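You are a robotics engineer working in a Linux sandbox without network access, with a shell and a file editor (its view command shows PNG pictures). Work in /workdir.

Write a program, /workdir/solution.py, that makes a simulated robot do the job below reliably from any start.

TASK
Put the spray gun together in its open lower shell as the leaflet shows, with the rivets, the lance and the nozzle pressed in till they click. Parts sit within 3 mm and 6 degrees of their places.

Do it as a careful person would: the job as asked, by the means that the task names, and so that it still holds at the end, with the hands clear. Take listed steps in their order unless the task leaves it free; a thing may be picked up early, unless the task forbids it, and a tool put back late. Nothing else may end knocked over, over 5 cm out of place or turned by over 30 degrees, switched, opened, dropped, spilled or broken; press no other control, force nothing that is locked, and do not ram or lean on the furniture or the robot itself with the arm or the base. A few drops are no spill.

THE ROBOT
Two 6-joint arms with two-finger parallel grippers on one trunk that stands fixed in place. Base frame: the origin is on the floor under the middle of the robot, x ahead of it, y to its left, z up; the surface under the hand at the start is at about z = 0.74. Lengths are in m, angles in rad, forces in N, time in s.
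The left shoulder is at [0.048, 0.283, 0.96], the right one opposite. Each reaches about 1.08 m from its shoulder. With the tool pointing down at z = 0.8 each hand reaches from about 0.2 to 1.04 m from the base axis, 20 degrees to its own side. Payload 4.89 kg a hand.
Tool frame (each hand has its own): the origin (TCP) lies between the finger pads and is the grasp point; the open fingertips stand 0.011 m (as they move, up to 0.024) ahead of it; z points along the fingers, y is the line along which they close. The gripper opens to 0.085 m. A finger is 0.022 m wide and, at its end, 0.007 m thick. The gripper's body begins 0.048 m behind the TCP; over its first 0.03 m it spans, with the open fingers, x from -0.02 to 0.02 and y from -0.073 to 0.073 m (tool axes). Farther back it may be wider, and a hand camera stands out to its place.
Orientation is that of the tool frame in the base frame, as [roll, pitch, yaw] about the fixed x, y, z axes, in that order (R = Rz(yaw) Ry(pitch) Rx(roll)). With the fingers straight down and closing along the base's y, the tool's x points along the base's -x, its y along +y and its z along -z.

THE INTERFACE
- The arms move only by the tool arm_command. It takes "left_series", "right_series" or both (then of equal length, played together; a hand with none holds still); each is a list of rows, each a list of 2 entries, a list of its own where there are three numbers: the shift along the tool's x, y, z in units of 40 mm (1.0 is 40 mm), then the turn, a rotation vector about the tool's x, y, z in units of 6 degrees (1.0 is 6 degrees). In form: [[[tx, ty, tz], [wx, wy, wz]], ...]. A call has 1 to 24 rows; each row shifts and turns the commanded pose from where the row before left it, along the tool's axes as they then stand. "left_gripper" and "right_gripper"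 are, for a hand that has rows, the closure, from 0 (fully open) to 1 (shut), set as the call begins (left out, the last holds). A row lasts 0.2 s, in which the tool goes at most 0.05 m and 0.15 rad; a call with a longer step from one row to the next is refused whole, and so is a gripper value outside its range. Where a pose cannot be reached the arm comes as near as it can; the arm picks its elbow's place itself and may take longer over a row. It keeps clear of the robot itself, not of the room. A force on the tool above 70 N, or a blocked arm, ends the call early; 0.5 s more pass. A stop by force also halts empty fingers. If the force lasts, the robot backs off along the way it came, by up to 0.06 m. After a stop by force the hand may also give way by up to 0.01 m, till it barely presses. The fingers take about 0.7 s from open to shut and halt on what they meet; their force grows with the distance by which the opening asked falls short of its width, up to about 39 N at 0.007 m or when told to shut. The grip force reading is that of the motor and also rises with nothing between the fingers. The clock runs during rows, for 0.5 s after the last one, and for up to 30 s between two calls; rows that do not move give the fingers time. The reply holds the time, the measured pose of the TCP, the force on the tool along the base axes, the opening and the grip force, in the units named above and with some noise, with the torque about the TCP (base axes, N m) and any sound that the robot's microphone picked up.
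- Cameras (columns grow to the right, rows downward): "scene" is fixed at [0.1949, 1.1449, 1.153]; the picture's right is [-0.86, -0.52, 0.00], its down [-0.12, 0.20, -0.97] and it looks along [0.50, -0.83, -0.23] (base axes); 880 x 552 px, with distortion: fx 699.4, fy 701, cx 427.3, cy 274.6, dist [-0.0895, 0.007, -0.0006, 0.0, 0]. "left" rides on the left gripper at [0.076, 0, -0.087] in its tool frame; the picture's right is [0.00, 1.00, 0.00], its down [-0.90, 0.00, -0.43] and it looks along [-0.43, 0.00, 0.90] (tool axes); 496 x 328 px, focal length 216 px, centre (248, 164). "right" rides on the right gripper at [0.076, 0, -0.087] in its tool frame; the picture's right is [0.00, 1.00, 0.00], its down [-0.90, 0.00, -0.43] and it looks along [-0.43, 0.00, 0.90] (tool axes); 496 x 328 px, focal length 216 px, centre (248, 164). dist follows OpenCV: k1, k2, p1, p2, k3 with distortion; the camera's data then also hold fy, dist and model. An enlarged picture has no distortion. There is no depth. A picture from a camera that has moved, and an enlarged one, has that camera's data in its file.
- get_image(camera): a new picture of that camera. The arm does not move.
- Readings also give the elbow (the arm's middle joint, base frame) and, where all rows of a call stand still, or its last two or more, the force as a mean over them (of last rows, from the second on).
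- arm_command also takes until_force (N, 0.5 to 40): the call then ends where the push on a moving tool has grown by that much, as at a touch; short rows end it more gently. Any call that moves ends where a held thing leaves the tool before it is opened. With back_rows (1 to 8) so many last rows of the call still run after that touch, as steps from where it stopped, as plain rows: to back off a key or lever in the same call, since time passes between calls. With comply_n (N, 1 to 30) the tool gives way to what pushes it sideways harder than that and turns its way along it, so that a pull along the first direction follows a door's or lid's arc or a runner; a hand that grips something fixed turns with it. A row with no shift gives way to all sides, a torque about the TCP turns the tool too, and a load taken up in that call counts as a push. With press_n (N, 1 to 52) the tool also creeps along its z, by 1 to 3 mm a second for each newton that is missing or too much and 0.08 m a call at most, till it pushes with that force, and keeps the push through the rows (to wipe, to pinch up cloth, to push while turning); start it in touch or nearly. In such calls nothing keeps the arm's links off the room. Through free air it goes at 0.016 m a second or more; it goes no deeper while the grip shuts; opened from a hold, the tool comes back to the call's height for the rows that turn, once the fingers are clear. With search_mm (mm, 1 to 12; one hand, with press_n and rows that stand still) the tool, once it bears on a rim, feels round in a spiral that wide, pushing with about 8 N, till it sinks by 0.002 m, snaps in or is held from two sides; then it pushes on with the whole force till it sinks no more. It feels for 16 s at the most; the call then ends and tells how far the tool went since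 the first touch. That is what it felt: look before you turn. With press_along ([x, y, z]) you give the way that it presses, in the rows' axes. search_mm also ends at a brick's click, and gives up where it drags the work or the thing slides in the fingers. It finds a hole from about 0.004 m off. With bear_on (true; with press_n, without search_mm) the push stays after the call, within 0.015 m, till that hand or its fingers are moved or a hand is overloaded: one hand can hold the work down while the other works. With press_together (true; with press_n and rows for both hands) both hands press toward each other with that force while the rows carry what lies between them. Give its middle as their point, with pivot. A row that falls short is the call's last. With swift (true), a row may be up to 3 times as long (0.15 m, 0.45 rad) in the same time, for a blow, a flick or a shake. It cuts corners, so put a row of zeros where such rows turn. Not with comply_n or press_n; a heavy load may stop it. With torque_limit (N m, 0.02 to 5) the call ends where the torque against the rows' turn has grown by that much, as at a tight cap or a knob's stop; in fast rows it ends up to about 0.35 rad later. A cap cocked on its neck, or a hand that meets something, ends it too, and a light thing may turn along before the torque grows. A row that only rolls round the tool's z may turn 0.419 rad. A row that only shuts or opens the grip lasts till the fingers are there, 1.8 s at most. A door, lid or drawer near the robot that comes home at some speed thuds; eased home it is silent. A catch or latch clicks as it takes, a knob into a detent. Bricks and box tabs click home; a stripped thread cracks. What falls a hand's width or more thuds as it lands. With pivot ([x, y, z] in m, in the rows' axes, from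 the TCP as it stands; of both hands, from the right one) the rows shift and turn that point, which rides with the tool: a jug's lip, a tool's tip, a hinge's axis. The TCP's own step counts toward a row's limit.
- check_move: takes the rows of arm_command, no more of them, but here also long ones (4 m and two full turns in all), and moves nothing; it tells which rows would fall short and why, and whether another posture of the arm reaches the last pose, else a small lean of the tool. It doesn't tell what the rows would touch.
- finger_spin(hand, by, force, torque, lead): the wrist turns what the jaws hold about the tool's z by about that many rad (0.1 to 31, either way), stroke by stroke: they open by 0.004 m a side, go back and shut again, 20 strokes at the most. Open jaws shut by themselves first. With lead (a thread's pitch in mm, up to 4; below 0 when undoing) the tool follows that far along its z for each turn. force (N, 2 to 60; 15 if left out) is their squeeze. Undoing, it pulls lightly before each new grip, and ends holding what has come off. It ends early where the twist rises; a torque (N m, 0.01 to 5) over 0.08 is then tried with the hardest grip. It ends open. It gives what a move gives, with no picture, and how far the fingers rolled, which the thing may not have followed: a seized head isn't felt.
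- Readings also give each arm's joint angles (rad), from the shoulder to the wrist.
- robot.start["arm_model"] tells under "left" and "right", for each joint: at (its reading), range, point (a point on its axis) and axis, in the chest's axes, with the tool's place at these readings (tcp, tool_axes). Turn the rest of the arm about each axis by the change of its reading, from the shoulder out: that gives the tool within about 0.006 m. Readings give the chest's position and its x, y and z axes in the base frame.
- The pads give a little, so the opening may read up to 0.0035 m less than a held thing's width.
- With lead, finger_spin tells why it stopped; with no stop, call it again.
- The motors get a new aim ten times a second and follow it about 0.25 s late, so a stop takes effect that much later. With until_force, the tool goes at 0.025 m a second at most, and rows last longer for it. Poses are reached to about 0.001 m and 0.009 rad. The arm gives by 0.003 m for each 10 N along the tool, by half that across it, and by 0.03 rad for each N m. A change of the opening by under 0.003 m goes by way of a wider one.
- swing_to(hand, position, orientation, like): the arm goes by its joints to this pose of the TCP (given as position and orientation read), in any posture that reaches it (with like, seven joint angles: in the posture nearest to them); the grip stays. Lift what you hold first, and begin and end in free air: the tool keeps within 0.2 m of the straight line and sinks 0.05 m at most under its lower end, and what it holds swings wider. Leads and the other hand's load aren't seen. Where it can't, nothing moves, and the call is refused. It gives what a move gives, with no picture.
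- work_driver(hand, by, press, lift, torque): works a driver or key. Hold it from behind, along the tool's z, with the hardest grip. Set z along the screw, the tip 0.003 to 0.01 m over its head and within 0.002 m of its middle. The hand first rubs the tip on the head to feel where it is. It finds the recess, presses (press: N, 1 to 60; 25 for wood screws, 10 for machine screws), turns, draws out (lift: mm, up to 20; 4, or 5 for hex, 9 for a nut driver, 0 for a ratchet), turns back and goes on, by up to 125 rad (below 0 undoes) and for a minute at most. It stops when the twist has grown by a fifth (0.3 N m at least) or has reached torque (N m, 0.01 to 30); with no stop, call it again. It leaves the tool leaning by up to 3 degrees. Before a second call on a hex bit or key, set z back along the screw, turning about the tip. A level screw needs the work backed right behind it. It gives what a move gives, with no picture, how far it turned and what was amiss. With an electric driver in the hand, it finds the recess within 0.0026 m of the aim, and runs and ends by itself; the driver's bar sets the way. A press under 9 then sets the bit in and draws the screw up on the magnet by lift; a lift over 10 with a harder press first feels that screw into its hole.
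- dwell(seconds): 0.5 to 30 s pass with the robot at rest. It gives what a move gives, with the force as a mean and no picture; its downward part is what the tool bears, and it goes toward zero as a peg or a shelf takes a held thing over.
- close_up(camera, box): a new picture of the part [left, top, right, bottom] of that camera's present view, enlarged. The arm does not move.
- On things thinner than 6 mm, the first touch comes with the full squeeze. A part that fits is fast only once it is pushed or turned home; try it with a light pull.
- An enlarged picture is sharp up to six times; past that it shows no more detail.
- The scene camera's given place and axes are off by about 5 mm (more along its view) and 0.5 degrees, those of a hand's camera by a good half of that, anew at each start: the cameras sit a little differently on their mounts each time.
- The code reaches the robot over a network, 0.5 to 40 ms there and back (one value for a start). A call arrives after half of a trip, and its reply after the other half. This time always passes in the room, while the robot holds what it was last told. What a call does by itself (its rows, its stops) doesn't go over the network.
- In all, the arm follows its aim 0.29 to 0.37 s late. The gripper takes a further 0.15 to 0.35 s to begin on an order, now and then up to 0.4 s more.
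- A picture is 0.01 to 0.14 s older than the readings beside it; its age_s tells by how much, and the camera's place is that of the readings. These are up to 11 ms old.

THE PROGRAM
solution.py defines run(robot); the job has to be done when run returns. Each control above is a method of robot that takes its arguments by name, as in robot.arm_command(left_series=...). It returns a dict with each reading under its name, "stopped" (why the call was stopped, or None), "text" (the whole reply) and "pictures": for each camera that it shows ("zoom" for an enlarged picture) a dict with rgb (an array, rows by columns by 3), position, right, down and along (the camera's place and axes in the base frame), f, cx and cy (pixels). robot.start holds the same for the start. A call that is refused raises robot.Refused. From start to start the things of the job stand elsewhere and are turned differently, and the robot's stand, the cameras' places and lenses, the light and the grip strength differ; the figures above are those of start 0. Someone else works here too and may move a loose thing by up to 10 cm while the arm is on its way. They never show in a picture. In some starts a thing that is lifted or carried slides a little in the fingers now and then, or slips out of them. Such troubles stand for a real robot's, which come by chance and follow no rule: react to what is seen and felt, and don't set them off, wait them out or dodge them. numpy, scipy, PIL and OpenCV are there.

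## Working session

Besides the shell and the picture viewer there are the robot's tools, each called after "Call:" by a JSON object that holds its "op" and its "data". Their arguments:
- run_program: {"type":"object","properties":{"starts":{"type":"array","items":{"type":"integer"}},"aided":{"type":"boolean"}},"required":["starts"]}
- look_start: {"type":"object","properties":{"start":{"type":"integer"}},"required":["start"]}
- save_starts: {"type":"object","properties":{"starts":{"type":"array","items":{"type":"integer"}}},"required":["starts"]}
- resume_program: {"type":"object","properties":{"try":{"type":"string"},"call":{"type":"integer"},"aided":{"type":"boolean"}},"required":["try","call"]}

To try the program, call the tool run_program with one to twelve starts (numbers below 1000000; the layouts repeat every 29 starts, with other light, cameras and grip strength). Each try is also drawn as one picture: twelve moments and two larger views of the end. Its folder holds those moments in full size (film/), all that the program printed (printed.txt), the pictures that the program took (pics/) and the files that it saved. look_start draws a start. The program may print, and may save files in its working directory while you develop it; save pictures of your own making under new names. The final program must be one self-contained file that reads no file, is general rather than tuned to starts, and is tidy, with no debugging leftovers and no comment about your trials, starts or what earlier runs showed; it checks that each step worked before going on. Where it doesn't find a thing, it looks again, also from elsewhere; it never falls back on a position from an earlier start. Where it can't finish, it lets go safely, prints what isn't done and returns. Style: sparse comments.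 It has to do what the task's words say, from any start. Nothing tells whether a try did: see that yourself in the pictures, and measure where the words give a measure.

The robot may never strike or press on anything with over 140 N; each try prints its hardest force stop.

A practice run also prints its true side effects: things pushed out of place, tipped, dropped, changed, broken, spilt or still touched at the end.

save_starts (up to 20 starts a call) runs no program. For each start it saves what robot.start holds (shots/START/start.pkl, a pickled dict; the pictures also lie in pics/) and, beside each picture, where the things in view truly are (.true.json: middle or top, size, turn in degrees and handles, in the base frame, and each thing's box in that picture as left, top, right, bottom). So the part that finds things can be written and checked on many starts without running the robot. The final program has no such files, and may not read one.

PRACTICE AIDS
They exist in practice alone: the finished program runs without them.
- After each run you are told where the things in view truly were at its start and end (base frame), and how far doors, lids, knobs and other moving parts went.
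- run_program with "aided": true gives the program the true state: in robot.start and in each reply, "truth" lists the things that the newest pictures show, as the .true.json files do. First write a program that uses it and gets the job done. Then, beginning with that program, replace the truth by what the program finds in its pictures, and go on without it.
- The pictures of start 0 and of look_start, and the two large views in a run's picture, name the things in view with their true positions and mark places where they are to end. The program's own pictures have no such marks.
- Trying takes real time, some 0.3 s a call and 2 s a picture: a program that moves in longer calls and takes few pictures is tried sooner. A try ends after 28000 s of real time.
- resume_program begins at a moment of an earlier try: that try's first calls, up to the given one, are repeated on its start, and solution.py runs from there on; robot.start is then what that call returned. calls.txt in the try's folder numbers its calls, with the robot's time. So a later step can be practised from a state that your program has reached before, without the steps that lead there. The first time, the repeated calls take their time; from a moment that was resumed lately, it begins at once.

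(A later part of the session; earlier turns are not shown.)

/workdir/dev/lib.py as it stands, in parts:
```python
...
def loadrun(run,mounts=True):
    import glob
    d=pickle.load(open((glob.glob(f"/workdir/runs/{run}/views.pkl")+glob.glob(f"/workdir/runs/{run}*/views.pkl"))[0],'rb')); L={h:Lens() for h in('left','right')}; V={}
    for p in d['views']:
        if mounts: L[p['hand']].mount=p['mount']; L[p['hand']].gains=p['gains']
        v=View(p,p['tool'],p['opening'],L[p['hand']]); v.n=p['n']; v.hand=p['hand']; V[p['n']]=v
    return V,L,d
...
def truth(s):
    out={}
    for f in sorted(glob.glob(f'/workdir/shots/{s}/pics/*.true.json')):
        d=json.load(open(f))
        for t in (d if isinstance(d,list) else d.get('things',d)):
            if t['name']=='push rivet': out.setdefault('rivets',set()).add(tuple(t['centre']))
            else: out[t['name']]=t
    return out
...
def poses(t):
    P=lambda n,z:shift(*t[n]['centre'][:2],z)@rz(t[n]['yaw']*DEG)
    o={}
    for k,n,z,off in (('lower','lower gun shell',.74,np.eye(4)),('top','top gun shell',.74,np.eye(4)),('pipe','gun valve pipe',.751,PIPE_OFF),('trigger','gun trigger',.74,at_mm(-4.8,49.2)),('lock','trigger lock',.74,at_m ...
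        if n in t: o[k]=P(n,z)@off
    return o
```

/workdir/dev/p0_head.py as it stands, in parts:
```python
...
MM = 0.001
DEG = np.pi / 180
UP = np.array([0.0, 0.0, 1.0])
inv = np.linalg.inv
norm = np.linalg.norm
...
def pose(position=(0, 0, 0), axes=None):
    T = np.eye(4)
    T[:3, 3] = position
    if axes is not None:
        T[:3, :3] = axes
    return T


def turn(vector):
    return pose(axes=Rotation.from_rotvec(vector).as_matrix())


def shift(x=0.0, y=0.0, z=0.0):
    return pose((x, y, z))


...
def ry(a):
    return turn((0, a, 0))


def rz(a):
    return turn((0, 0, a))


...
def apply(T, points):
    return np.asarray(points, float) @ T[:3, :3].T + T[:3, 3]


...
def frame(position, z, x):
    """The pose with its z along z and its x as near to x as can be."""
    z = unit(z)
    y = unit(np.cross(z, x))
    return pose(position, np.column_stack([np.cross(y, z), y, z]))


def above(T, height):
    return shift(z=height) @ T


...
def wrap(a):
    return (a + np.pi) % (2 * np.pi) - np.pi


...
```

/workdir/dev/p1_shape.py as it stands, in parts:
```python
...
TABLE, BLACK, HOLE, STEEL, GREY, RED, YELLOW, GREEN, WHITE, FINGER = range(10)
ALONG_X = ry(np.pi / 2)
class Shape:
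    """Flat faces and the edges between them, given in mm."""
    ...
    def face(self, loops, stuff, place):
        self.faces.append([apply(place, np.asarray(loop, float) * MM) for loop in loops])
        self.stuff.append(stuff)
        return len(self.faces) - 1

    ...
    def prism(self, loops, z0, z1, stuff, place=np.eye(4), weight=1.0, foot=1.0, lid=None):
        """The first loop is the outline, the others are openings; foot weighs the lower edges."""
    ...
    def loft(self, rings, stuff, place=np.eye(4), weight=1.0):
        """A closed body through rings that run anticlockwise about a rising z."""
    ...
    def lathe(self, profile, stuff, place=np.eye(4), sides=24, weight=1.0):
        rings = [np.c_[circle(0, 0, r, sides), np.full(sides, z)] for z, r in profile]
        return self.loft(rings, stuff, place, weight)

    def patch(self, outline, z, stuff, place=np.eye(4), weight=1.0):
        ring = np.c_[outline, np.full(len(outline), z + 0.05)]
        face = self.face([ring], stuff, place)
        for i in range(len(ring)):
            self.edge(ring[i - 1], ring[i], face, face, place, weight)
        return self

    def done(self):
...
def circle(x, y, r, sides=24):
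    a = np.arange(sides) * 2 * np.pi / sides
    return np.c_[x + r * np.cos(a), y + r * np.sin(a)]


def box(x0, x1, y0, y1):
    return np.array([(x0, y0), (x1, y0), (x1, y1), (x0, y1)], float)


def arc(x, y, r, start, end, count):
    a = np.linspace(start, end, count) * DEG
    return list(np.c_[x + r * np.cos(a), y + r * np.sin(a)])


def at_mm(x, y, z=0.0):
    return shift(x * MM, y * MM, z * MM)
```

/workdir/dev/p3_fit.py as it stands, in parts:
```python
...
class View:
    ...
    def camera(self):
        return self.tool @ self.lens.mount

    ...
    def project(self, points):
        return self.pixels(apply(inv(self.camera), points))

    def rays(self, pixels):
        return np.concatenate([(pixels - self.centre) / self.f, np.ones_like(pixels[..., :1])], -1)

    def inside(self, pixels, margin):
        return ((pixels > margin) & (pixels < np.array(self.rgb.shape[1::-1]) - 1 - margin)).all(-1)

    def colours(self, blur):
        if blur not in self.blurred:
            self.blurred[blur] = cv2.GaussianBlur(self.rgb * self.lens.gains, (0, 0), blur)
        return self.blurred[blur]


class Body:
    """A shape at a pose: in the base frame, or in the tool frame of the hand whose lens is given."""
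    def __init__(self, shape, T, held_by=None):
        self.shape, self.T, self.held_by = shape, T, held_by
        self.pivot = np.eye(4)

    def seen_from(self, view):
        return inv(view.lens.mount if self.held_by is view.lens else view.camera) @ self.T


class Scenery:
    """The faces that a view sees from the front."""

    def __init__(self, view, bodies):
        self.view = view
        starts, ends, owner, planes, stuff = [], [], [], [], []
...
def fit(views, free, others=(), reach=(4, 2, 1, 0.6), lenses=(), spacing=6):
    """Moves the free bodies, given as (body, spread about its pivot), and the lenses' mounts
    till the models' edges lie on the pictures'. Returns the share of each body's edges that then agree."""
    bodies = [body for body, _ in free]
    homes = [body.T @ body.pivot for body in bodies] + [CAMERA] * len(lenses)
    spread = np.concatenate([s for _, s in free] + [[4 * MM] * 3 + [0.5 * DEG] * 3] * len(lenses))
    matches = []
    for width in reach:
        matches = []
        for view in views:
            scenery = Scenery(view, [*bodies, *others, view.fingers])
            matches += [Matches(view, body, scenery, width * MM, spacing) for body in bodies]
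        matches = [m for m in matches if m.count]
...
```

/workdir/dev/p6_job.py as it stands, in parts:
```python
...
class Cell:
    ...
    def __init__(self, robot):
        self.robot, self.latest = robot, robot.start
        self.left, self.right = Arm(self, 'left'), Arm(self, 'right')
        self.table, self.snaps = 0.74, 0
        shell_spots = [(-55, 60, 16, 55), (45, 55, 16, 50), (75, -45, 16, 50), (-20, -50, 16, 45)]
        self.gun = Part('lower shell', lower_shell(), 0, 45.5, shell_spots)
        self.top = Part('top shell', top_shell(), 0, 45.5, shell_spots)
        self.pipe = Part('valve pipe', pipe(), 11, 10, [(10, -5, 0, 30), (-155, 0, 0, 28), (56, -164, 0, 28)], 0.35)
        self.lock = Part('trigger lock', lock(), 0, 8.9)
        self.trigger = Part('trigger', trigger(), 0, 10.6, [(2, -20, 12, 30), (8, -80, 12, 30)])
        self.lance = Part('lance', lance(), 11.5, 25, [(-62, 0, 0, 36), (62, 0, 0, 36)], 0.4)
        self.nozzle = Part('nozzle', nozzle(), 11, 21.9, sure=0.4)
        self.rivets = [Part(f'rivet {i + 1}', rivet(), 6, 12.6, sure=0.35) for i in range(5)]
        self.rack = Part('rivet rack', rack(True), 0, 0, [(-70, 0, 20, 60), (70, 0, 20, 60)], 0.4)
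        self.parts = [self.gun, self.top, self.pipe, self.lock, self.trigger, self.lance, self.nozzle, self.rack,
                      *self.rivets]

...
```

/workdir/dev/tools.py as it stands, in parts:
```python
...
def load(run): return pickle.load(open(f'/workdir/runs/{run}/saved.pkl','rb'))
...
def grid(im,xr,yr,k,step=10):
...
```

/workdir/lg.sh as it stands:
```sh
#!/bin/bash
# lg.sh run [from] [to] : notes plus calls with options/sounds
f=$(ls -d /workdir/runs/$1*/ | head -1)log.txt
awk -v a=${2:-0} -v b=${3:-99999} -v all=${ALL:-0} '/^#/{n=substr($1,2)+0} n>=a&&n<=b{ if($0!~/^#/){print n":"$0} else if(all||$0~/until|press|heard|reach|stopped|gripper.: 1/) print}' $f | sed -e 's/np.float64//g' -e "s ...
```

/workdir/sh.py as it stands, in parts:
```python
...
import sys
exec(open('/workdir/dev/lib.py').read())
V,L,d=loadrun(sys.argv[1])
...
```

View /workdir/pics/s1.png

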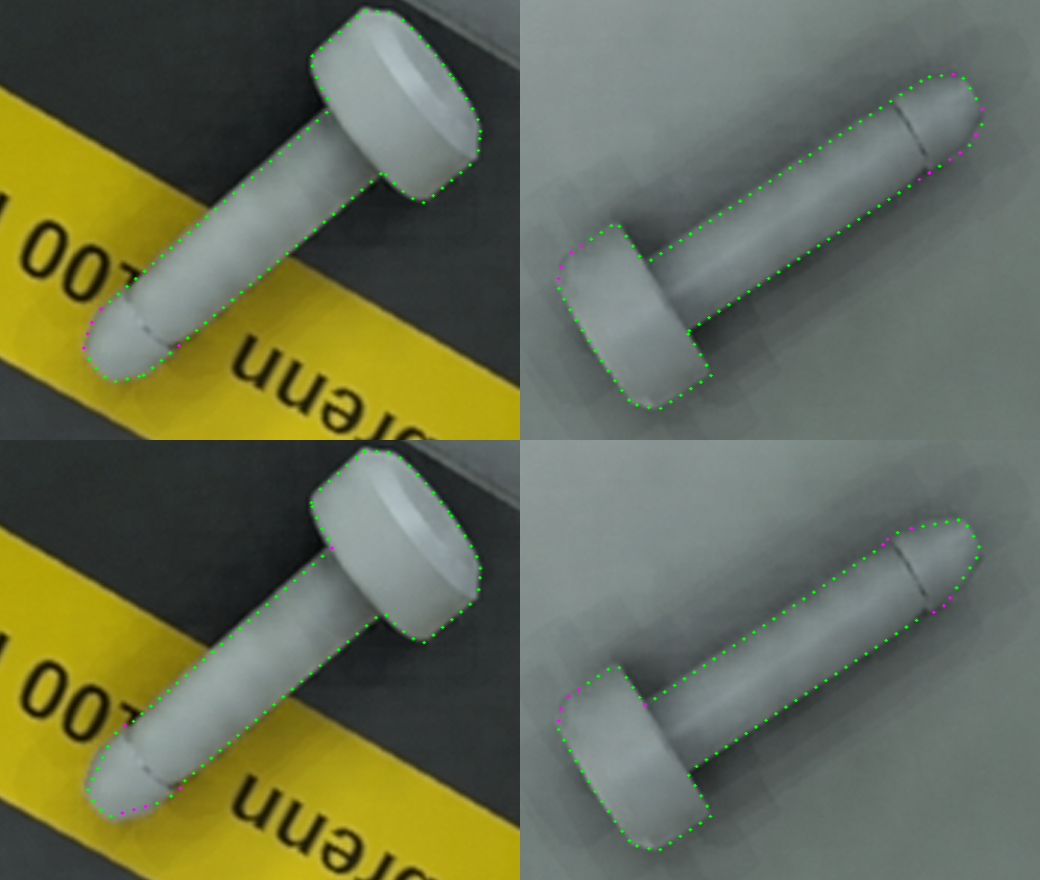

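```bash
cd /workdir && python3 - <<'E'
import pickle, numpy as np
s=pickle.load(open('shots/0/start.pkl','rb'))
m=s['arm_model']['right']; print(np.round(m['range'],2).tolist()); print(np.round(m['at'],2)); print(np.round(m['point'],3).tolist())
E
./lg.sh 022_start23 150 330 | head -70
```

```text
[[-2.97, 2.97], [-1.66, 1.95], [0.0, 0.0], [0.03, 2.86], [-1.15, 4.76], [-2.97, 2.97], [-3.05, 3.05]]
[0.1  0.2  0.   1.65 1.85 1.57 0.1 ]
[[0.06, -0.42, 0.0], [0.047, -0.283, 0.0], [0.047, -0.283, 0.0], [0.144, -0.405, 0.416], [0.519, -0.369, 0.306], [0.507, -0.243, 0.306], [0.606, -0.233, 0.206]]
150:   sight top shell [0.95 0.89] in hand [-0.22, -0.03, 0.14, -0.18, -0.1, 0.03] host [0.26, -0.14, -0.0, -0.0, -0.0, 0.11]
#159 t205.2 r n9 {'until_force': 6} p[866.9, -24.7, 783.4] F[0.0, 0.0, 0.0] M[-0.02, -0.13, 0.01] w45.6 g43 stopped in row 9 (right hand): |
159:   in top shell -0.3 [-0.83, 0.32, -0.34, 0.2, -0.01, -0.04]
162:   seated top shell [0.74 0.72] [-0.57, 0.27, -0.02, -0.01, 0.01, 0.07] 0.6
162:   CHECKPOINT fit_top 167
162:   choose lance 1 [0]
168:   measure lance 0.82 [654.71 88.37 751.60 yaw -75.34 tilt 0.00 0.00] [-0.34, 0.38, 0.0, -0.0, -0.0, -0.31]
#172 t219.9 r n9 {'until_force': 5} p[655.1, 87.5, 768.5] F[-0.4, 1.1, 1.2] M[0.01, -0.01, 0.02] w41.3 g0 
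#173 t222.5 r n7 {'right_gripper': 1.0} p[655.1, 87.5, 768.6] F[0.0, -0.8, 0.5] M[0.02, 0.0, 0.02] w26.2 g42 
173:   off [0.94, -0.16, 0.15, -0.09, 0.11, 0.02]
173:   carry lance [17, 17, 17, 17, 16, 16, 16, 16, 15, 15, 15, 14, 14, 14, 13, 13, 13, 13, 12, 12, 12, 11, 11, 11]
176:   carry lance [10, 10, 10, 10, 10, 10, 10, 10, 10, 10, 10, 10, 10, 10, 10, 10, 10, 10, 10, 10, 10, 10, 10, 10, 10, 10, 10, 10]
#180 t241.1 r n4 {'until_force': 3} p[686.4, -248.3, 768.5] F[-0.2, 1.0, 0.4] M[0.04, 0.01, 0.02] w26.2 g43 stopped in row 4 (right hand): |
183:   measure lance 0.84 [686.27 -249.53 751.60 yaw 89.84 tilt 0.00 0.00] [0.47, -1.27, 0.0, 0.0, -0.0, -0.16]
186:   choose gun 1 [0]
187:   measure gun 0.8 [844.49 36.48 740.10 yaw -77.11 tilt -0.00 -0.00] [-0.54, 0.02, 0.0, -0.0, 0.0, 0.22]
#195 t262.3 l n9 {'until_force': 5} p[837.4, -37.8, 766.5] F[-0.3, -0.8, 0.0] M[0.0, 0.03, 0.0] w62.3 g0 
#196 t264.7 l n7 {'left_gripper': 1.0} p[837.5, -38.1, 766.8] F[-1.0, 0.4, 0.2] M[0.22, -0.33, 0.17] w45.9 g43 
196:   off [0.62, -0.23, -0.08, 0.03, -0.0, 0.13]
200:   measure gun 0.25 [745.12 50.05 740.10 yaw -94.60 tilt -0.00 0.00] [-0.06, 0.12, 0.0, 0.0, 0.0, 0.4]
200:   measure gun 0.73 [751.04 50.50 740.10 yaw -94.97 tilt -0.00 -0.00] [-1.03, 5.97, 0.0, -0.0, 0.0, 0.03]
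200:   choose gun 1 [0]
205:   measure gun 0.72 [750.72 50.62 740.10 yaw -94.92 tilt -0.00 -0.00] [-0.09, -0.33, 0.0, -0.0, 0.0, 0.04]
#212 t284.1 l n9 {'until_force': 5} p[720.7, -17.9, 768.0] F[0.4, -0.2, 0.1] M[0.01, -0.03, 0.0] w62.6 g0 
#213 t286.7 l n7 {'left_gripper': 1.0} p[720.9, -18.2, 768.3] F[0.7, -1.7, 3.2] M[0.45, -0.2, -0.2] w45.7 g43 
213:   off [0.27, -0.32, 1.42, -0.21, 0.0, 0.01]
219:   measure gun 0.75 [749.01 51.08 740.10 yaw 90.12 tilt -0.00 0.00] [1.08, -4.01, 0.0, 0.0, 0.0, 0.12]
225:   CHECKPOINT turn_gun 225
225:   choose rivet 1 2 [0.22 0.  ]
226:   measure rivet 1 0.71 [929.82 -137.53 770.10 yaw 0.11 tilt 0.00 0.00] [-0.04, 0.18, -0.0, 0.0, -0.0, 0.11]
#229 t323.4 r n9 {'until_force': 5} p[927.7, -138.0, 793.1] F[-0.7, -1.2, 0.1] M[0.0, 0.02, 0.0] w28.9 g0 
#230 t325.8 r n7 {'right_gripper': 1.0} p[927.7, -138.0, 793.2] F[-0.1, 1.0, 0.6] M[-0.01, 0.0, 0.0] w12.4 g42 
230:   off [0.7, 0.46, 0.2, 0.07, -0.09, -0.15]
230:   carry rivet 1 [31, 31, 29, 28, 7, 3, 1, 0, 0, 0, 0, 22, 22, 22, 21, 19, 18, 16, 15, 13, 11, 10]
233:   sight rivet 1 [0.93 0.9 ] in hand [-0.21, 0.03, -0.63, -0.11, 0.08, 0.02] host [0.26, -0.52, -0.0, 0.0, 0.0, -0.12]
#239 t340.5 r n12 {'until_force': 3} p[755.1, 107.4, 797.6] F[0.7, 0.1, 1.2] M[0.02, -0.01, -0.01] w12.4 g43 stopped in row 11 (right hand): |
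239:   in rivet 1 1.1 [0.36, -0.05, 1.06, -0.04, -0.16, -0.26]
242:   seated rivet 1 [0.89 0.98] [-0.33, -0.35, -0.0, -0.0, 0.0, 0.38] 0.5
#245 t348.6 r n7 {'right_gripper': 1.0} p[757.5, 106.4, 832.6] F[-0.1, -0.9, 0.1] M[0.02, -0.01, 0.03] w0.3 g34 
#247 t353.3 r n11 {'until_force': 12} p[757.9, 106.3, 802.3] F[-0.2, 0.2, 1.4] M[0.05, 0.0, -0.01] w0.3 g33 heard: snap| stopped in row 11 (right hand): |
247:   pressed 0.3 1
249:   CHECKPOINT rivet0 249
249:   choose rivet 2 2 [0.06 0.  ]
250:   measure rivet 2 0.65 [929.74 -173.52 770.10 yaw -0.21 tilt 0.00 0.00] [-0.05, 0.19, -0.0, 0.0, -0.0, -0.21]
#254 t365.0 r n9 {'until_force': 5} p[928.0, -173.3, 792.0] F[-0.2, 0.4, -0.2] M[0.0, 0.01, 0.01] w27.9 g0 
#255 t367.6 r n7 {'right_gripper': 1.0} p[928.0, -173.3, 792.0] F[0.0, 0.2, 0.0] M[0.02, 0.01, 0.0] w12.4 g43 
255:   off [0.91, -0.21, -1.04, 0.12, -0.09, 0.18]
255:   carry rivet 2 [28, 28, 27, 26, 24, 1, 0, 0, 0, 0, 0, 0, 0, 0, 0, 18, 18, 18, 17, 16, 15, 13, 12, 11, 10]
258:   sight rivet 2 [0.88 0.89] in hand [-0.08, -0.06, -0.23, 0.16, 0.2, -0.02] host [-0.1, -0.08, -0.0, 0.0, -0.0, 0.23]
#265 t382.7 r n12 {'until_force': 3} p[669.5, 72.2, 816.8] F[-0.1, 0.0, -0.2] M[0.03, 0.05, 0.02] w12.4 g43 stopped in row 4 (right hand): |
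265:   in rivet 2 21.0 [0.37, 0.78, 21.04, -0.07, 0.04, 0.23]
266:   sight rivet 2 [0.87 0.93] in hand [0.01, 0.01, -0.02, -0.0, 0.05, 0.0] host [0.06, -0.21, -0.0, 0.0, -0.0, -0.1]
#276 t394.2 r n12 {'until_force': 3} p[670.2, 71.8, 819.0] F[-0.6, 0.2, 0.2] M[0.02, -0.02, 0.02] w12.4 g43 stopped in row 4 (right hand): |
276:   in rivet 2 23.3 [0.97, 0.13, 23.27, -0.2, -0.38, 0.13]
277:   sight rivet 2 [0.88 0.85] in hand [-0.0, 0.01, -0.05, -0.01, 0.06, 0.0] host [0.08, -0.77, -0.0, 0.0, 0.0, 0.08]
#287 t406.9 r n12 {'until_force': 3} p[669.4, 72.0, 797.5] F[0.3, -0.1, 1.4] M[-0.01, 0.04, 0.04] w12.4 g42 stopped in row 11 (right hand): |
287:   in rivet 2 1.8 [-0.75, 0.28, 1.81, -0.45, 0.08, -0.49]
290:   seated rivet 2 [0.88 0.85] [-0.63, 0.32, -0.0, -0.0, 0.0, 0.46] 0.7
#293 t415.2 r n7 {'right_gripper': 1.0} p[671.5, 71.6, 831.2] F[-0.5, 0.4, 0.2] M[0.0, 0.0, -0.02] w0.0 g30 
#295 t419.9 r n11 {'until_force': 12} p[671.6, 71.7, 802.3] F[0.6, 0.1, 0.6] M[0.02, -0.04, 0.0] w0.0 g33 heard: snap| stopped in row 11 (right hand): |
295:   pressed 0.3 1
297:   CHECKPOINT rivet1 297
297:   choose rivet 3 1 [0]
298:   measure rivet 3 0.34 [929.68 -209.35 770.10 yaw -0.00 tilt -0.00 0.00] [-0.04, 0.36, 0.0, 0.0, 0.0, -0.0]
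298:   measure rivet 3 0.38 [929.65 -209.36 770.10 yaw 0.00 tilt -0.00 0.00] [-0.07, 0.35, 0.0, 0.0, 0.0, 0.0]
#302 t431.8 r n9 {'until_force': 5} p[930.8, -210.0, 792.1] F[-0.3, 0.8, 0.1] M[0.01, 0.03, 0.0] w28.2 g0 
#303 t434.4 r n7 {'right_gripper': 1.0} p[930.8, -210.0, 792.2] F[-0.3, 0.8, 0.0] M[-0.01, -0.03, -0.02] w12.4 g43 
303:   off [1.14, 0.64, -0.9, 0.09, 0.23, -0.09]
303:   carry rivet 3 [28, 28, 27, 25, 23, 21, 20, 0, 0, 0, 0, 0, 0, 0, 0, 10, 10, 10]
305:   sight rivet 3 [0.93 0.74] in hand [-0.22, 0.11, -0.09, -0.46, 0.16, 0.01] host [0.14, -0.13, -0.0, 0.0, 0.0, 0.04]
```

```bash
cd /workdir && python3 - <<'E'
s=open('dev/p2_parts.py').read() if False else None
import re
src=''.join(open(f'dev/{f}.py').read() for f in ('p1_shape','p2_parts'))
print([ (f,len(open(f'dev/{f}.py').read().splitlines())) for f in ('p0_head','p1_shape','p2_parts','p3_fit')])
E
head -3 dev/p1_shape.py dev/p2_parts.py; tail -n 3 dev/p1_shape.py
```

```text
[('p0_head', 91), ('p1_shape', 92), ('p2_parts', 126), ('p3_fit', 221)]
==> dev/p1_shape.py <==

# ---------------------------------------------------------------- part models


==> dev/p2_parts.py <==

# The gun's frame: origin in the middle of the lower shell's underside, x toward the handle, y toward the top.
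SHELL_HEIGHT = 16
def at_mm(x, y, z=0.0):
    return shift(x * MM, y * MM, z * MM)
```

```bash
cd /workdir && cat > dev/p2_parts.py <<'E'

# The gun's frame: origin in the middle of the lower shell's underside, x toward the handle, y toward the top.
SHELL_HEIGHT = 16
OUTLINE = [(-106.4, 43.1), (-106.6, 80), (-104.8, 83.9), (-100.5, 85.9), (-10, 89.2), (68, 89.5), (71.3, 88.2),
           (84.2, 74.7), (85.8, 70.9), (81.4, 37.4), (107.2, -81), (105.9, -86.4), (101, -89.3), (65, -88.4),
           (-26.9, -88.7), (-30, -87.8), (-34.3, -83.5), (-38.1, -83.8), (-44.2, -81.4), (-47, -75.1), (-46.2, -72.1),
           (-49.9, -67.1), (-64.7, 37.1), (-100.6, 36.9), (-104.7, 38.7)]
GUARD = [(-54.8, 37.2), (34.5, 37.5), (60.5, -78.6), (-25.1, -79), (-29.3, -74.2), (-31, -69), (-36.1, -66.2),
         (-40.4, -63.7)]
HOLES = [(56.1, -7.5), (20.2, 79.1), (-38.1, -74.9), (-90.8, 76.6), (-69.6, 46.7)]
TRIGGER_PIN, LOCK_PIN = (4.4, 46.9), (70.3, -63.4)
TRIGGER_BAR = [(-4.9, -5), (-2.9, -31), (3.4, -62.6), (6.6, -87.4), (2.9, -98.8), (3.2, -102.5), (6, -105),
               (10, -105), (12.8, -102.1), (17.3, -88.2), (13.8, -61), (7.6, -29.7), (5.5, -4.2)]
PIPE_SEAT = (40.3, 61.8, 16)
PIPE_MOUTH, LANCE_MOUTH, LANCE_SHOULDER, NOZZLE_SHOULDER, PLUG_LENGTH = -177.7, -96, 79.8, 0.5, 15.5
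NOZZLE_CAP = [(-16.1, 8.9), (-13.1, 10.95), (-0.9, 10.95), (0.2, 9.9)]
RIVET_HEAD = [(-5.9, 5), (-4.6, 6.3), (0, 6.3)]
TIP_DOWN = rz(np.pi) @ ry(np.pi / 2)
RACK_RIVETS = [at_mm(x, 0, 30) for x in (-108, -72, -36, 0, 36)]
RACK_NOZZLE = at_mm(93, 0, 32.8)


def lower_shell():
    s = Shape().prism([OUTLINE, GUARD], 0, SHELL_HEIGHT, BLACK, foot=0.3)
    for x, y in HOLES:
        s.lathe([(SHELL_HEIGHT, 4.9), (20, 4.5)], BLACK, at_mm(x, y), 8, 0)
        s.patch(circle(x, y, 3.24, 16), 20, HOLE, weight=0.5)
    for x, y in (TRIGGER_PIN, LOCK_PIN):
        s.lathe([(SHELL_HEIGHT, 3), (26.6, 3), (28.1, 2)], STEEL, at_mm(x, y), 16)
    return s.done()


def top_shell(height=SHELL_HEIGHT):
    s = Shape().prism([OUTLINE, GUARD], 0, height, BLACK, foot=0.3)
    for x, y in HOLES:
        s.patch(circle(x, y, 3.24, 16), height, HOLE)
    return s.patch(box(-62.8, 3.4, 56.7, 73.9), height, YELLOW).done()


def lever(outline, stuff):
    return Shape().prism([outline], 0, 19.8, stuff, foot=0.5).patch(circle(0, 0, 3.5, 16), 19.8, HOLE, weight=0.5).done()


def trigger():
    return lever(arc(0, 0, 6.73, -20, 210, 12) + TRIGGER_BAR, RED)


def lock():
    return lever(arc(0, 0, 6.73, -139, 139, 14) + arc(-32.8, 0, 4.43, 90, 270, 7), YELLOW)


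def coupler(mouth):
    """The brass socket, with its mouth at this x and open toward -x."""
    profile = [(0, 9.2), (1.5, 10.67), (4, 11.25), (18, 11.25), (19, 10.37), (24.5, 10.37), (28, 6.5)]
    return Shape().lathe(profile, YELLOW, at_mm(mouth, 0) @ ALONG_X)


def pipe():
    s = coupler(PIPE_MOUTH).lathe([(PIPE_MOUTH + 28, 5.1), (0, 5.1)], STEEL, ALONG_X, weight=0.3)
    corners = [(31.2, 9.5), (2, 9.5), (2, -9.5), (31.2, -9.5)]
    s.loft([np.c_[sum((arc(x, y, r, 90 * k, 90 * k + 90, 3) for k, (x, y) in enumerate(corners)), []), [z] * 12]
            for z, r in ((-10.7, 0.6), (-9.3, 2), (9.3, 2), (10.7, 0.6))], YELLOW)
    inlet = at_mm(20.6, 0) @ rz(-77.77 * DEG) @ ALONG_X
    s.lathe([(9, 5.1), (159.7, 5.1)], STEEL, inlet, weight=0.3)
    s.lathe([(159.7, 11.2), (160.7, 12.7), (173.2, 12.7), (174.2, 11.2)], YELLOW, inlet @ rz(np.pi / 6), 6)
    return s.lathe([(174.2, 8.8), (183.4, 8.8), (184.4, 7.8)], YELLOW, inlet).done()


def lance():
    hexagon = ALONG_X @ rz(np.pi / 6)
    s = coupler(LANCE_MOUTH).lathe([(LANCE_MOUTH + 28, 6.2), (71.1, 6.2)], STEEL, ALONG_X, weight=0.3)
    s.lathe([(-49.2, 11.2), (-47.2, 13.2), (49.8, 13.2), (51.8, 11.2)], BLACK, hexagon, 6)
    s.lathe([(71.1, 8.7), (LANCE_SHOULDER, 8.7)], STEEL, hexagon, 6, 0.3)
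    return s.lathe([(LANCE_SHOULDER, 5.45), (93.6, 5.45), (95.1, 3.95)], STEEL, ALONG_X, weight=0.3).done()


def nozzle():
    s = Shape().lathe(NOZZLE_CAP, GREEN, ALONG_X)
    return s.lathe([(0.2, 5.5), (14.6, 5.5), (16.1, 4)], STEEL, ALONG_X, weight=0.3).done()


def rivet():
    return Shape().lathe(RIVET_HEAD, GREY, ALONG_X).lathe([(0, 2.8), (23.3, 2.8), (26, 1.6)], GREY, ALONG_X).done()


def rack(loaded):
    s = Shape().prism([box(-120, 120, -20, 20)], 0, 22, TABLE, weight=0.4, foot=0, lid=WHITE)
    for x in (-143.5, 120):
        s.prism([box(x, x + 23.5, -12, 12)], 0, 2.5, TABLE, weight=0.4, foot=0, lid=WHITE)
    if loaded:
        s.lathe(NOZZLE_CAP, GREEN, RACK_NOZZLE @ ALONG_X, weight=2)
        for place in RACK_RIVETS:
            s.lathe(RIVET_HEAD, GREY, place @ TIP_DOWN @ ALONG_X)
    return s.done()


def finger_shape(opening):
    """A little more than the fingers and their links hide, in the tool frame."""
    w, tip = opening / MM / 2, finger_reach(opening) / MM
    knuckle = np.interp(w, [0, 20, 43], [58, 68, 76])
    s = Shape().prism([box(-22, 22, -40, 40)], -70, -53, FINGER)
    for side in (1, -1):
        pad = [(w - 0.3, tip + 0.7), (w + 8, tip + 0.7), (w + 8, tip - 39), (w - 0.3, tip - 39)]
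        links = [(w + 7, tip - 6), (w + 13, tip - 14), (w + 15, tip - 37), (w + 32, tip - 48), (knuckle, -62),
                 (knuckle, -75), (14, -75), (w + 3, tip - 42)]
        for outline, half in ((pad, 11.5), (links, 12)):
            s.prism([np.array(outline) * (side, 1)], -half, half, FINGER, frame((0, 0, 0), (1, 0, 0), (0, 1, 0)))
    return s.done()


def finger_reach(opening):
    """How far the fingertips stand ahead of the TCP."""
    lean = np.arcsin(opening / 0.114 - np.sin(6 * DEG))
    return 0.024 - 0.057 * max(np.cos(6 * DEG) - np.cos(lean), 0)


def hand_boxes(opening):
    """The low and high corners of boxes round the fingers, their links, the body, the wrist and the camera."""
    w, tip = opening / MM / 2, finger_reach(opening) / MM
    boxes = [(-11, 11, w, w + 9, -60, tip), (-11, 11, -w - 9, -w, -60, tip),
             (-12, 12, w + 7, w + 14, -60, tip - 12), (-12, 12, -w - 14, -w - 7, -60, tip - 12),
             (-20, 20, -73, 73, -78, -35), (-40, 40, -40, 40, -280, -78), (54, 98, -22, 22, -109, -65)]
    return np.reshape(boxes, (-1, 3, 2)) * MM
E
python3 - <<'E'
s=open('/workdir/dev/p3_fit.py').read()
s=s.replace('''        self.shape, self.T, self.held_by = shape, T, held_by
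        self.pivot = np.eye(4)

''','''        self.shape, self.T, self.held_by = shape, T, held_by
        self.pivot = np.eye(4)

    @property
    def middle(self):
        return apply(self.T, self.shape.middle)

    @property
    def dots(self):
        return apply(self.T, self.shape.dots)

''')
s=s.replace('''    """Moves the free bodies, given as (body, spread about its pivot), and the lenses' mounts
    till the models' edges lie on the pictures'. Returns the share of each body's edges that then agree."""
    bodies = [body for body, _ in free]
''','''    """Moves the free bodies, given as (body, spread in the base's or the tool's axes), and the lenses' mounts
    till the models' edges lie on the pictures'. Returns the share of each body's edges that then agree."""
    bodies = [body for body, _ in free]
    for body in bodies:
        body.pivot = inv(body.T) @ pose((0, 0, 0) if body.held_by else body.middle)
''')
open('/workdir/dev/p3_fit.py','w').write(s)
E
cat > dev/p4_find.py <<'E'

# ---------------------------------------------------------------- finding parts in pictures

CELL = 2 * MM
BENCH = (0.45, 1.12, -0.62, 0.68)


class Relief:
    """How high things stand on the table, widened by a margin."""

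    def __init__(self, bodies, table, margin=0.0):
        self.grid = np.full([int((BENCH[i + 1] - BENCH[i]) / CELL) for i in (2, 0)], table, np.float32)
        faces = [[apply(body.T, loop) for loop in face] for body in bodies for face in body.shape.faces]
        for loops in sorted(faces, key=lambda loops: loops[0][:, 2].max()):
            cv2.fillPoly(self.grid, [self.cells(loop) for loop in loops], max(loops[0][:, 2].max(), table))
        self.grid = cv2.dilate(self.grid, cv2.getStructuringElement(cv2.MORPH_ELLIPSE, (int(2 * margin / CELL) | 1,) * 2))

    def cells(self, points):
        return np.int32(np.clip((points[..., :2] - BENCH[::2]) / CELL, 0, np.array(self.grid.shape[::-1]) - 1))

    def height(self, points):
        cells = self.cells(points)
        return self.grid[cells[..., 1], cells[..., 0]]

    def overlap(self, points):
        """How far these points must rise to lie over it."""
        return float((self.height(points) - points[:, 2]).max())


def lying(shape, turned=np.eye(4)):
    """The pose in which the shape, so turned, rests on z = 0 with its middle over the origin."""
    corners = apply(turned, shape.corners)
    return shift(*-(corners.min(0) + corners.max(0))[:2] / 2, -corners[:, 2].min()) @ turned


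def plan_of(shape, lie, cell):
    """The stuffs that a lying shape shows from above."""
    half = int(norm(apply(lie, shape.corners)[:, :2], axis=1).max() / cell) + 8
    plan = np.zeros((2 * half + 1,) * 2, np.uint8)
    faces = [([apply(lie, loop) for loop in shape.faces[i]], int(shape.stuff[i]))
             for i in np.flatnonzero(shape.normals @ lie[2, :3] > 0.01)]
    for loops, stuff in sorted(faces, key=lambda face: face[0][0][:, 2].mean()):
        cv2.fillPoly(plan, [np.int32(16 * (half + loop[:, :2] / cell)) for loop in loops], stuff, shift=4)
    return plan


def correlate(image, kernel):
    return cv2.filter2D(np.float32(image), -1, np.float32(kernel), borderType=cv2.BORDER_CONSTANT)


def spun(kernel, angle):
    spin = cv2.getRotationMatrix2D((len(kernel) // 2,) * 2, -angle / DEG, 1)
    return cv2.warpAffine(np.float32(kernel), spin, kernel.shape)


def peaks(scores, angles, places, lie, count):
    """The best poses, with their scores, that differ clearly in place or turn."""
    found = []
    for _ in range(count):
        k, i, j = np.unravel_index(scores.argmax(), scores.shape)
        found.append((float(scores[k, i, j]), pose(places[i, j]) @ rz(angles[k]) @ lie))
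        scores[np.ix_(abs(wrap(angles - angles[k])) < 0.6, *(abs(np.arange(n) - m) < 11 for n, m in
                                                             zip(scores.shape[1:], (i, j))))] = -1
    return found


def ramp(value, none, full):
    return np.clip((value - none) / (full - none), 0, 1)


def covered(view, bodies, stuffs):
    """The pixels on which these bodies have faces of these stuffs."""
    mask = np.zeros(view.rgb.shape[:2], np.uint8)
    for body in bodies:
        T = body.seen_from(view)
        for i in np.flatnonzero(np.isin(body.shape.stuff, stuffs)):
            cv2.fillPoly(mask, [np.int32(view.pixels(apply(T, loop)).round()) for loop in body.shape.faces[i]], 1)
    return cv2.dilate(mask, np.ones((5, 5), np.uint8)) > 0


def stuff_maps(view, others):
    """How much each pixel looks like each of the telling stuffs, where that isn't the other bodies' own."""
    r, g, b = view.colours(0.7).transpose(2, 0, 1)
    bright = (r + g + b) / 3
    level = np.percentile(bright[~covered(view, [view.fingers], FINGER)], 65)
    scale = bright + 0.15 * level
    maps = {RED: ramp((r - g - np.maximum(g - b, 0)) / scale, 0.08, 0.25),
            YELLOW: ramp((np.minimum(r, g) - b) / scale, 0.12, 0.3),
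            GREEN: ramp((g - np.maximum(r, b)) / scale, 0.1, 0.25)}
    plain = 1 - np.maximum.reduce(list(maps.values()))
    maps[BLACK] = ramp(bright / level, 0.68, 0.48) * plain
    maps[WHITE] = ramp(bright / level, 1.0, 1.2) * plain
    return {stuff: np.float32(image * ~covered(view, [view.fingers, *others], (FINGER, stuff)))
            for stuff, image in maps.items()}


def by_colour(view, shape, lie, table, others):
    """The likeliest poses of a shape that lies so on the table: its colours where it has them, and not all round."""
    x, y = np.meshgrid(np.arange(*BENCH[:2], CELL), np.arange(*BENCH[2:], CELL))
    places = np.dstack([x, y, np.full(x.shape, table)])
    seen = apply(inv(view.camera), places + 0.75 * apply(lie, shape.corners)[:, 2].max() * UP)
    rows, columns = np.nonzero(view.inside(view.pixels(seen), 0) & (seen[..., 2] > 0))
    crop = np.s_[rows.min():rows.max() + 1, columns.min():columns.max() + 1]
    pixels = np.float32(view.pixels(seen[crop]))
    blur = max(0.3, 0.4 * CELL * view.f / np.median(seen[rows, columns, 2]))
    plan, maps = plan_of(shape, lie, CELL), stuff_maps(view, others)
    masks = {stuff: np.uint8(plan == stuff) for stuff in maps if (plan == stuff).any()}
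    total = sum(np.sqrt(mask.sum()) for mask in masks.values())
    angles = np.linspace(-np.pi, np.pi, int(np.clip(len(plan), 36, 90)), endpoint=False)
    scores = np.zeros((len(angles), *pixels.shape[:2]), np.float32)
    for stuff, mask in masks.items():
        ring = (cv2.distanceTransform(1 - mask, cv2.DIST_L2, 3) < 7) & (mask == 0)
        kernel = (mask / mask.sum() - ring / ring.sum()) * np.sqrt(mask.sum()) / total
        image = cv2.remap(cv2.GaussianBlur(maps[stuff], (0, 0), blur), pixels, None, cv2.INTER_LINEAR)
        scores += [correlate(image, spun(kernel, angle)) for angle in angles]
    return peaks(scores, angles, places[crop], lie, 3)


def grain(image, blur, floor):
    """The direction of the image's slope, doubled so that its sign is lost, and faded where it is below the floor."""
    dy, dx = np.gradient(cv2.GaussianBlur(np.float32(image), (0, 0), blur))
    return (dx + 1j * dy) ** 2 / (dx ** 2 + dy ** 2 + floor ** 2)


def by_outline(view, shape, lie, ground, centre, others):
    """The likeliest poses near the centre of a grey shape that lies so on the ground: edges along and across it."""
    cell = CELL / 4
    places = np.dstack(np.meshgrid(*(c + cell * np.arange(-180, 181) for c in centre[:2])))
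    places = np.dstack([places, ground.height(places)])
    pixels = np.float32(view.project(places + lie[2, 3] * UP))
    image, clear = (cv2.remap(np.float32(layer), pixels, None, cv2.INTER_LINEAR) for layer in
                    (np.log(view.colours(0.8)[..., 2] + 25), ~covered(view, others, (GREY, STEEL))))
    edges = grain(image, 0.8, 0.005) * clear * view.inside(pixels, 6)
    angles = np.arange(-180, 180, 10) * DEG
    plan, scores = plan_of(shape, lie, cell) > 0, []
    for angle in angles:
        outline = grain(spun(plan, angle), 1.2, 0.2)
        along = (outline * np.exp(-2j * angle)).real < 0
        kernels = [outline * side / abs(outline * side).sum() for side in (along, ~along)]
        scores.append(np.minimum(*(correlate(edges.real, k.real) + correlate(edges.imag, k.imag) for k in kernels)))
    return peaks(np.array(scores), angles, places, lie, 2)


def balance(view):
    """Sets the lens's gains so that the greater part of this view, the table, is grey."""
    colour = np.median(view.rgb[~covered(view, [view.fingers], FINGER)], axis=0)
    view.lens.gains = np.float32(colour.mean() / colour)
E
cat > /tmp/g6.py <<'E'
exec(open('/workdir/dev/lib.py').read())
import time
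R=rivet(); lies=[lying(R,ry(8.3*DEG)),lying(R,TIP_DOWN),lying(R,inv(ry(np.pi/2)))]
print([np.round(l[:3,3]*1000,1) for l in lies])
ON=np.array([10*MM,10*MM,1e-5,1e-5,1e-5,10*DEG])
for r in ('025_start2','025_start3'):
    V,L,d=loadrun(r)
    st=d['states']['survey']['parts']
    shapes={'lower shell':lower_shell(),'top shell':top_shell(),'valve pipe':pipe(),'lance':lance(),'rivet rack':rack(False)}
    others=[Body(sh,st[k][0]) for k,sh in shapes.items()]
    inrack=[Body(R,st[f'rivet {i}'][0]@TIP_DOWN) for i in range(1,6)]
    tr=[eval(l[l.index('['):l.index(']')+1]) for l in open(f'runs/{r}/printed.txt') if 'push rivet' in l]
    G=Relief(others,0.74)
    def one(v,oth,t=None):
        C=v.camera; ray=C[:3,:3]@v.rays(np.array([248.,164.])); c=C[:3,3]+ray*(0.745-C[2,3])/ray[2]
        out=[]
        for lie in lies:
            for s,T in by_outline(v,R,lie,G,c,oth)[:2 if lie is lies[0] else 1]:
                b=Body(R,T); sc,=fit([v],[(b,ON)],oth,(4,2,1,.6,.6))
                out.append('%.2f/%.2f%s'%(s,sc,'' if t is None else '(%d)'%(norm(b.middle-t)*1000)))
        return ' '.join(out)
    t0=time.time()
    for k,t in enumerate(tr):
        for n in (104+6*k,107+6*k): print('pos',n,one(V[n],others+inrack[4:],t))
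    for n in (5,7,9,10,12,20,21,128,131): print('neg',n,one(V[n],others+inrack))
    print(time.time()-t0)
E
python3 /tmp/g6.py
```

```text
[array([-9.7,  0. ,  6.2]), array([-0.,  0., 26.]), array([0. , 0. , 5.9])]
pos 104 0.66/0.90(0) 0.40/0.00(46) 0.57/0.10(22) 0.67/0.22(48)
pos 107 0.59/0.20(4) 0.40/0.39(3) 0.57/0.32(26) 0.49/0.29(14)
pos 110 0.73/0.84(0) 0.48/0.25(1) 0.64/0.11(33) 0.56/0.10(36)
pos 113 0.49/0.83(0) 0.47/0.22(2) 0.41/0.20(17) 0.78/0.32(14)
pos 116 0.54/0.82(0) 0.33/0.20(6) 0.37/0.26(16) 0.41/0.15(18)
pos 119 0.69/0.51(6) 0.33/0.41(4) 0.44/0.38(14) 0.49/0.21(12)
pos 122 0.67/0.83(0) 0.39/0.21(5) 0.42/0.07(12) 0.47/0.20(18)
pos 125 0.63/0.78(0) 0.47/0.15(5) 0.38/0.11(20) 0.42/0.15(15)
neg 5 0.52/0.33 0.51/0.26 0.58/0.14 0.53/0.14
neg 7 0.43/0.14 0.41/0.08 0.67/0.00 0.45/0.11
neg 9 0.49/0.22 0.49/0.24 0.48/0.24 0.55/0.10
neg 10 0.46/0.30 0.46/0.25 0.52/0.26 0.51/0.11
neg 12 0.48/0.27 0.48/0.35 0.61/0.14 0.54/0.15
neg 20 0.38/0.33 0.33/0.27 0.39/0.06 0.42/0.11
neg 21 0.47/0.07 0.41/0.10 0.62/0.12 0.70/0.10
neg 128 0.39/0.15 0.38/0.27 0.45/0.17 0.56/0.23
neg 131 0.36/0.18 0.34/0.10 0.55/0.20 0.45/0.10
35.30562973022461
pos 104 0.52/0.51(13) 0.36/0.04(38) 0.61/0.26(31) 0.65/0.38(33)
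pos 107 0.55/0.42(15) 0.32/0.48(16) 0.41/0.17(39) 0.51/0.38(31)
pos 110 0.52/0.32(17) 0.49/0.10(29) 0.94/0.87(0) 0.91/0.28(2)
pos 113 0.42/0.23(15) 0.40/0.29(17) 0.89/0.80(0) 0.85/0.34(14)
pos 116 0.47/0.73(0) 0.40/0.11(6) 0.40/0.10(16) 0.50/0.05(19)
pos 119 0.62/0.48(5) 0.33/0.83(0) 0.34/0.17(23) 0.36/0.15(14)
pos 122 0.50/0.59(0) 0.34/0.11(4) 0.43/0.12(17) 0.55/0.16(18)
pos 125 0.72/0.28(6) 0.41/0.80(0) 0.45/0.26(27) 0.57/0.27(16)
neg 5 0.49/0.24 0.47/0.25 0.47/0.27 0.46/0.27
neg 7 0.44/0.14 0.40/0.08 0.57/0.21 0.43/0.05
neg 9 0.52/0.30 0.44/0.27 0.51/0.21 0.49/0.20
neg 10 0.44/0.23 0.43/0.31 0.46/0.28 0.50/0.29
neg 12 0.48/0.30 0.46/0.21 0.55/0.10 0.54/0.22
neg 20 0.36/0.09 0.34/0.00 0.33/0.00 0.42/0.00
neg 21 0.62/0.12 0.52/0.02 0.66/0.13 0.81/0.09
neg 128 0.48/0.24 0.42/0.45 0.61/0.28 0.59/0.37
neg 131 0.49/0.29 0.42/0.18 0.63/0.13 0.48/0.20
35.974050998687744
```

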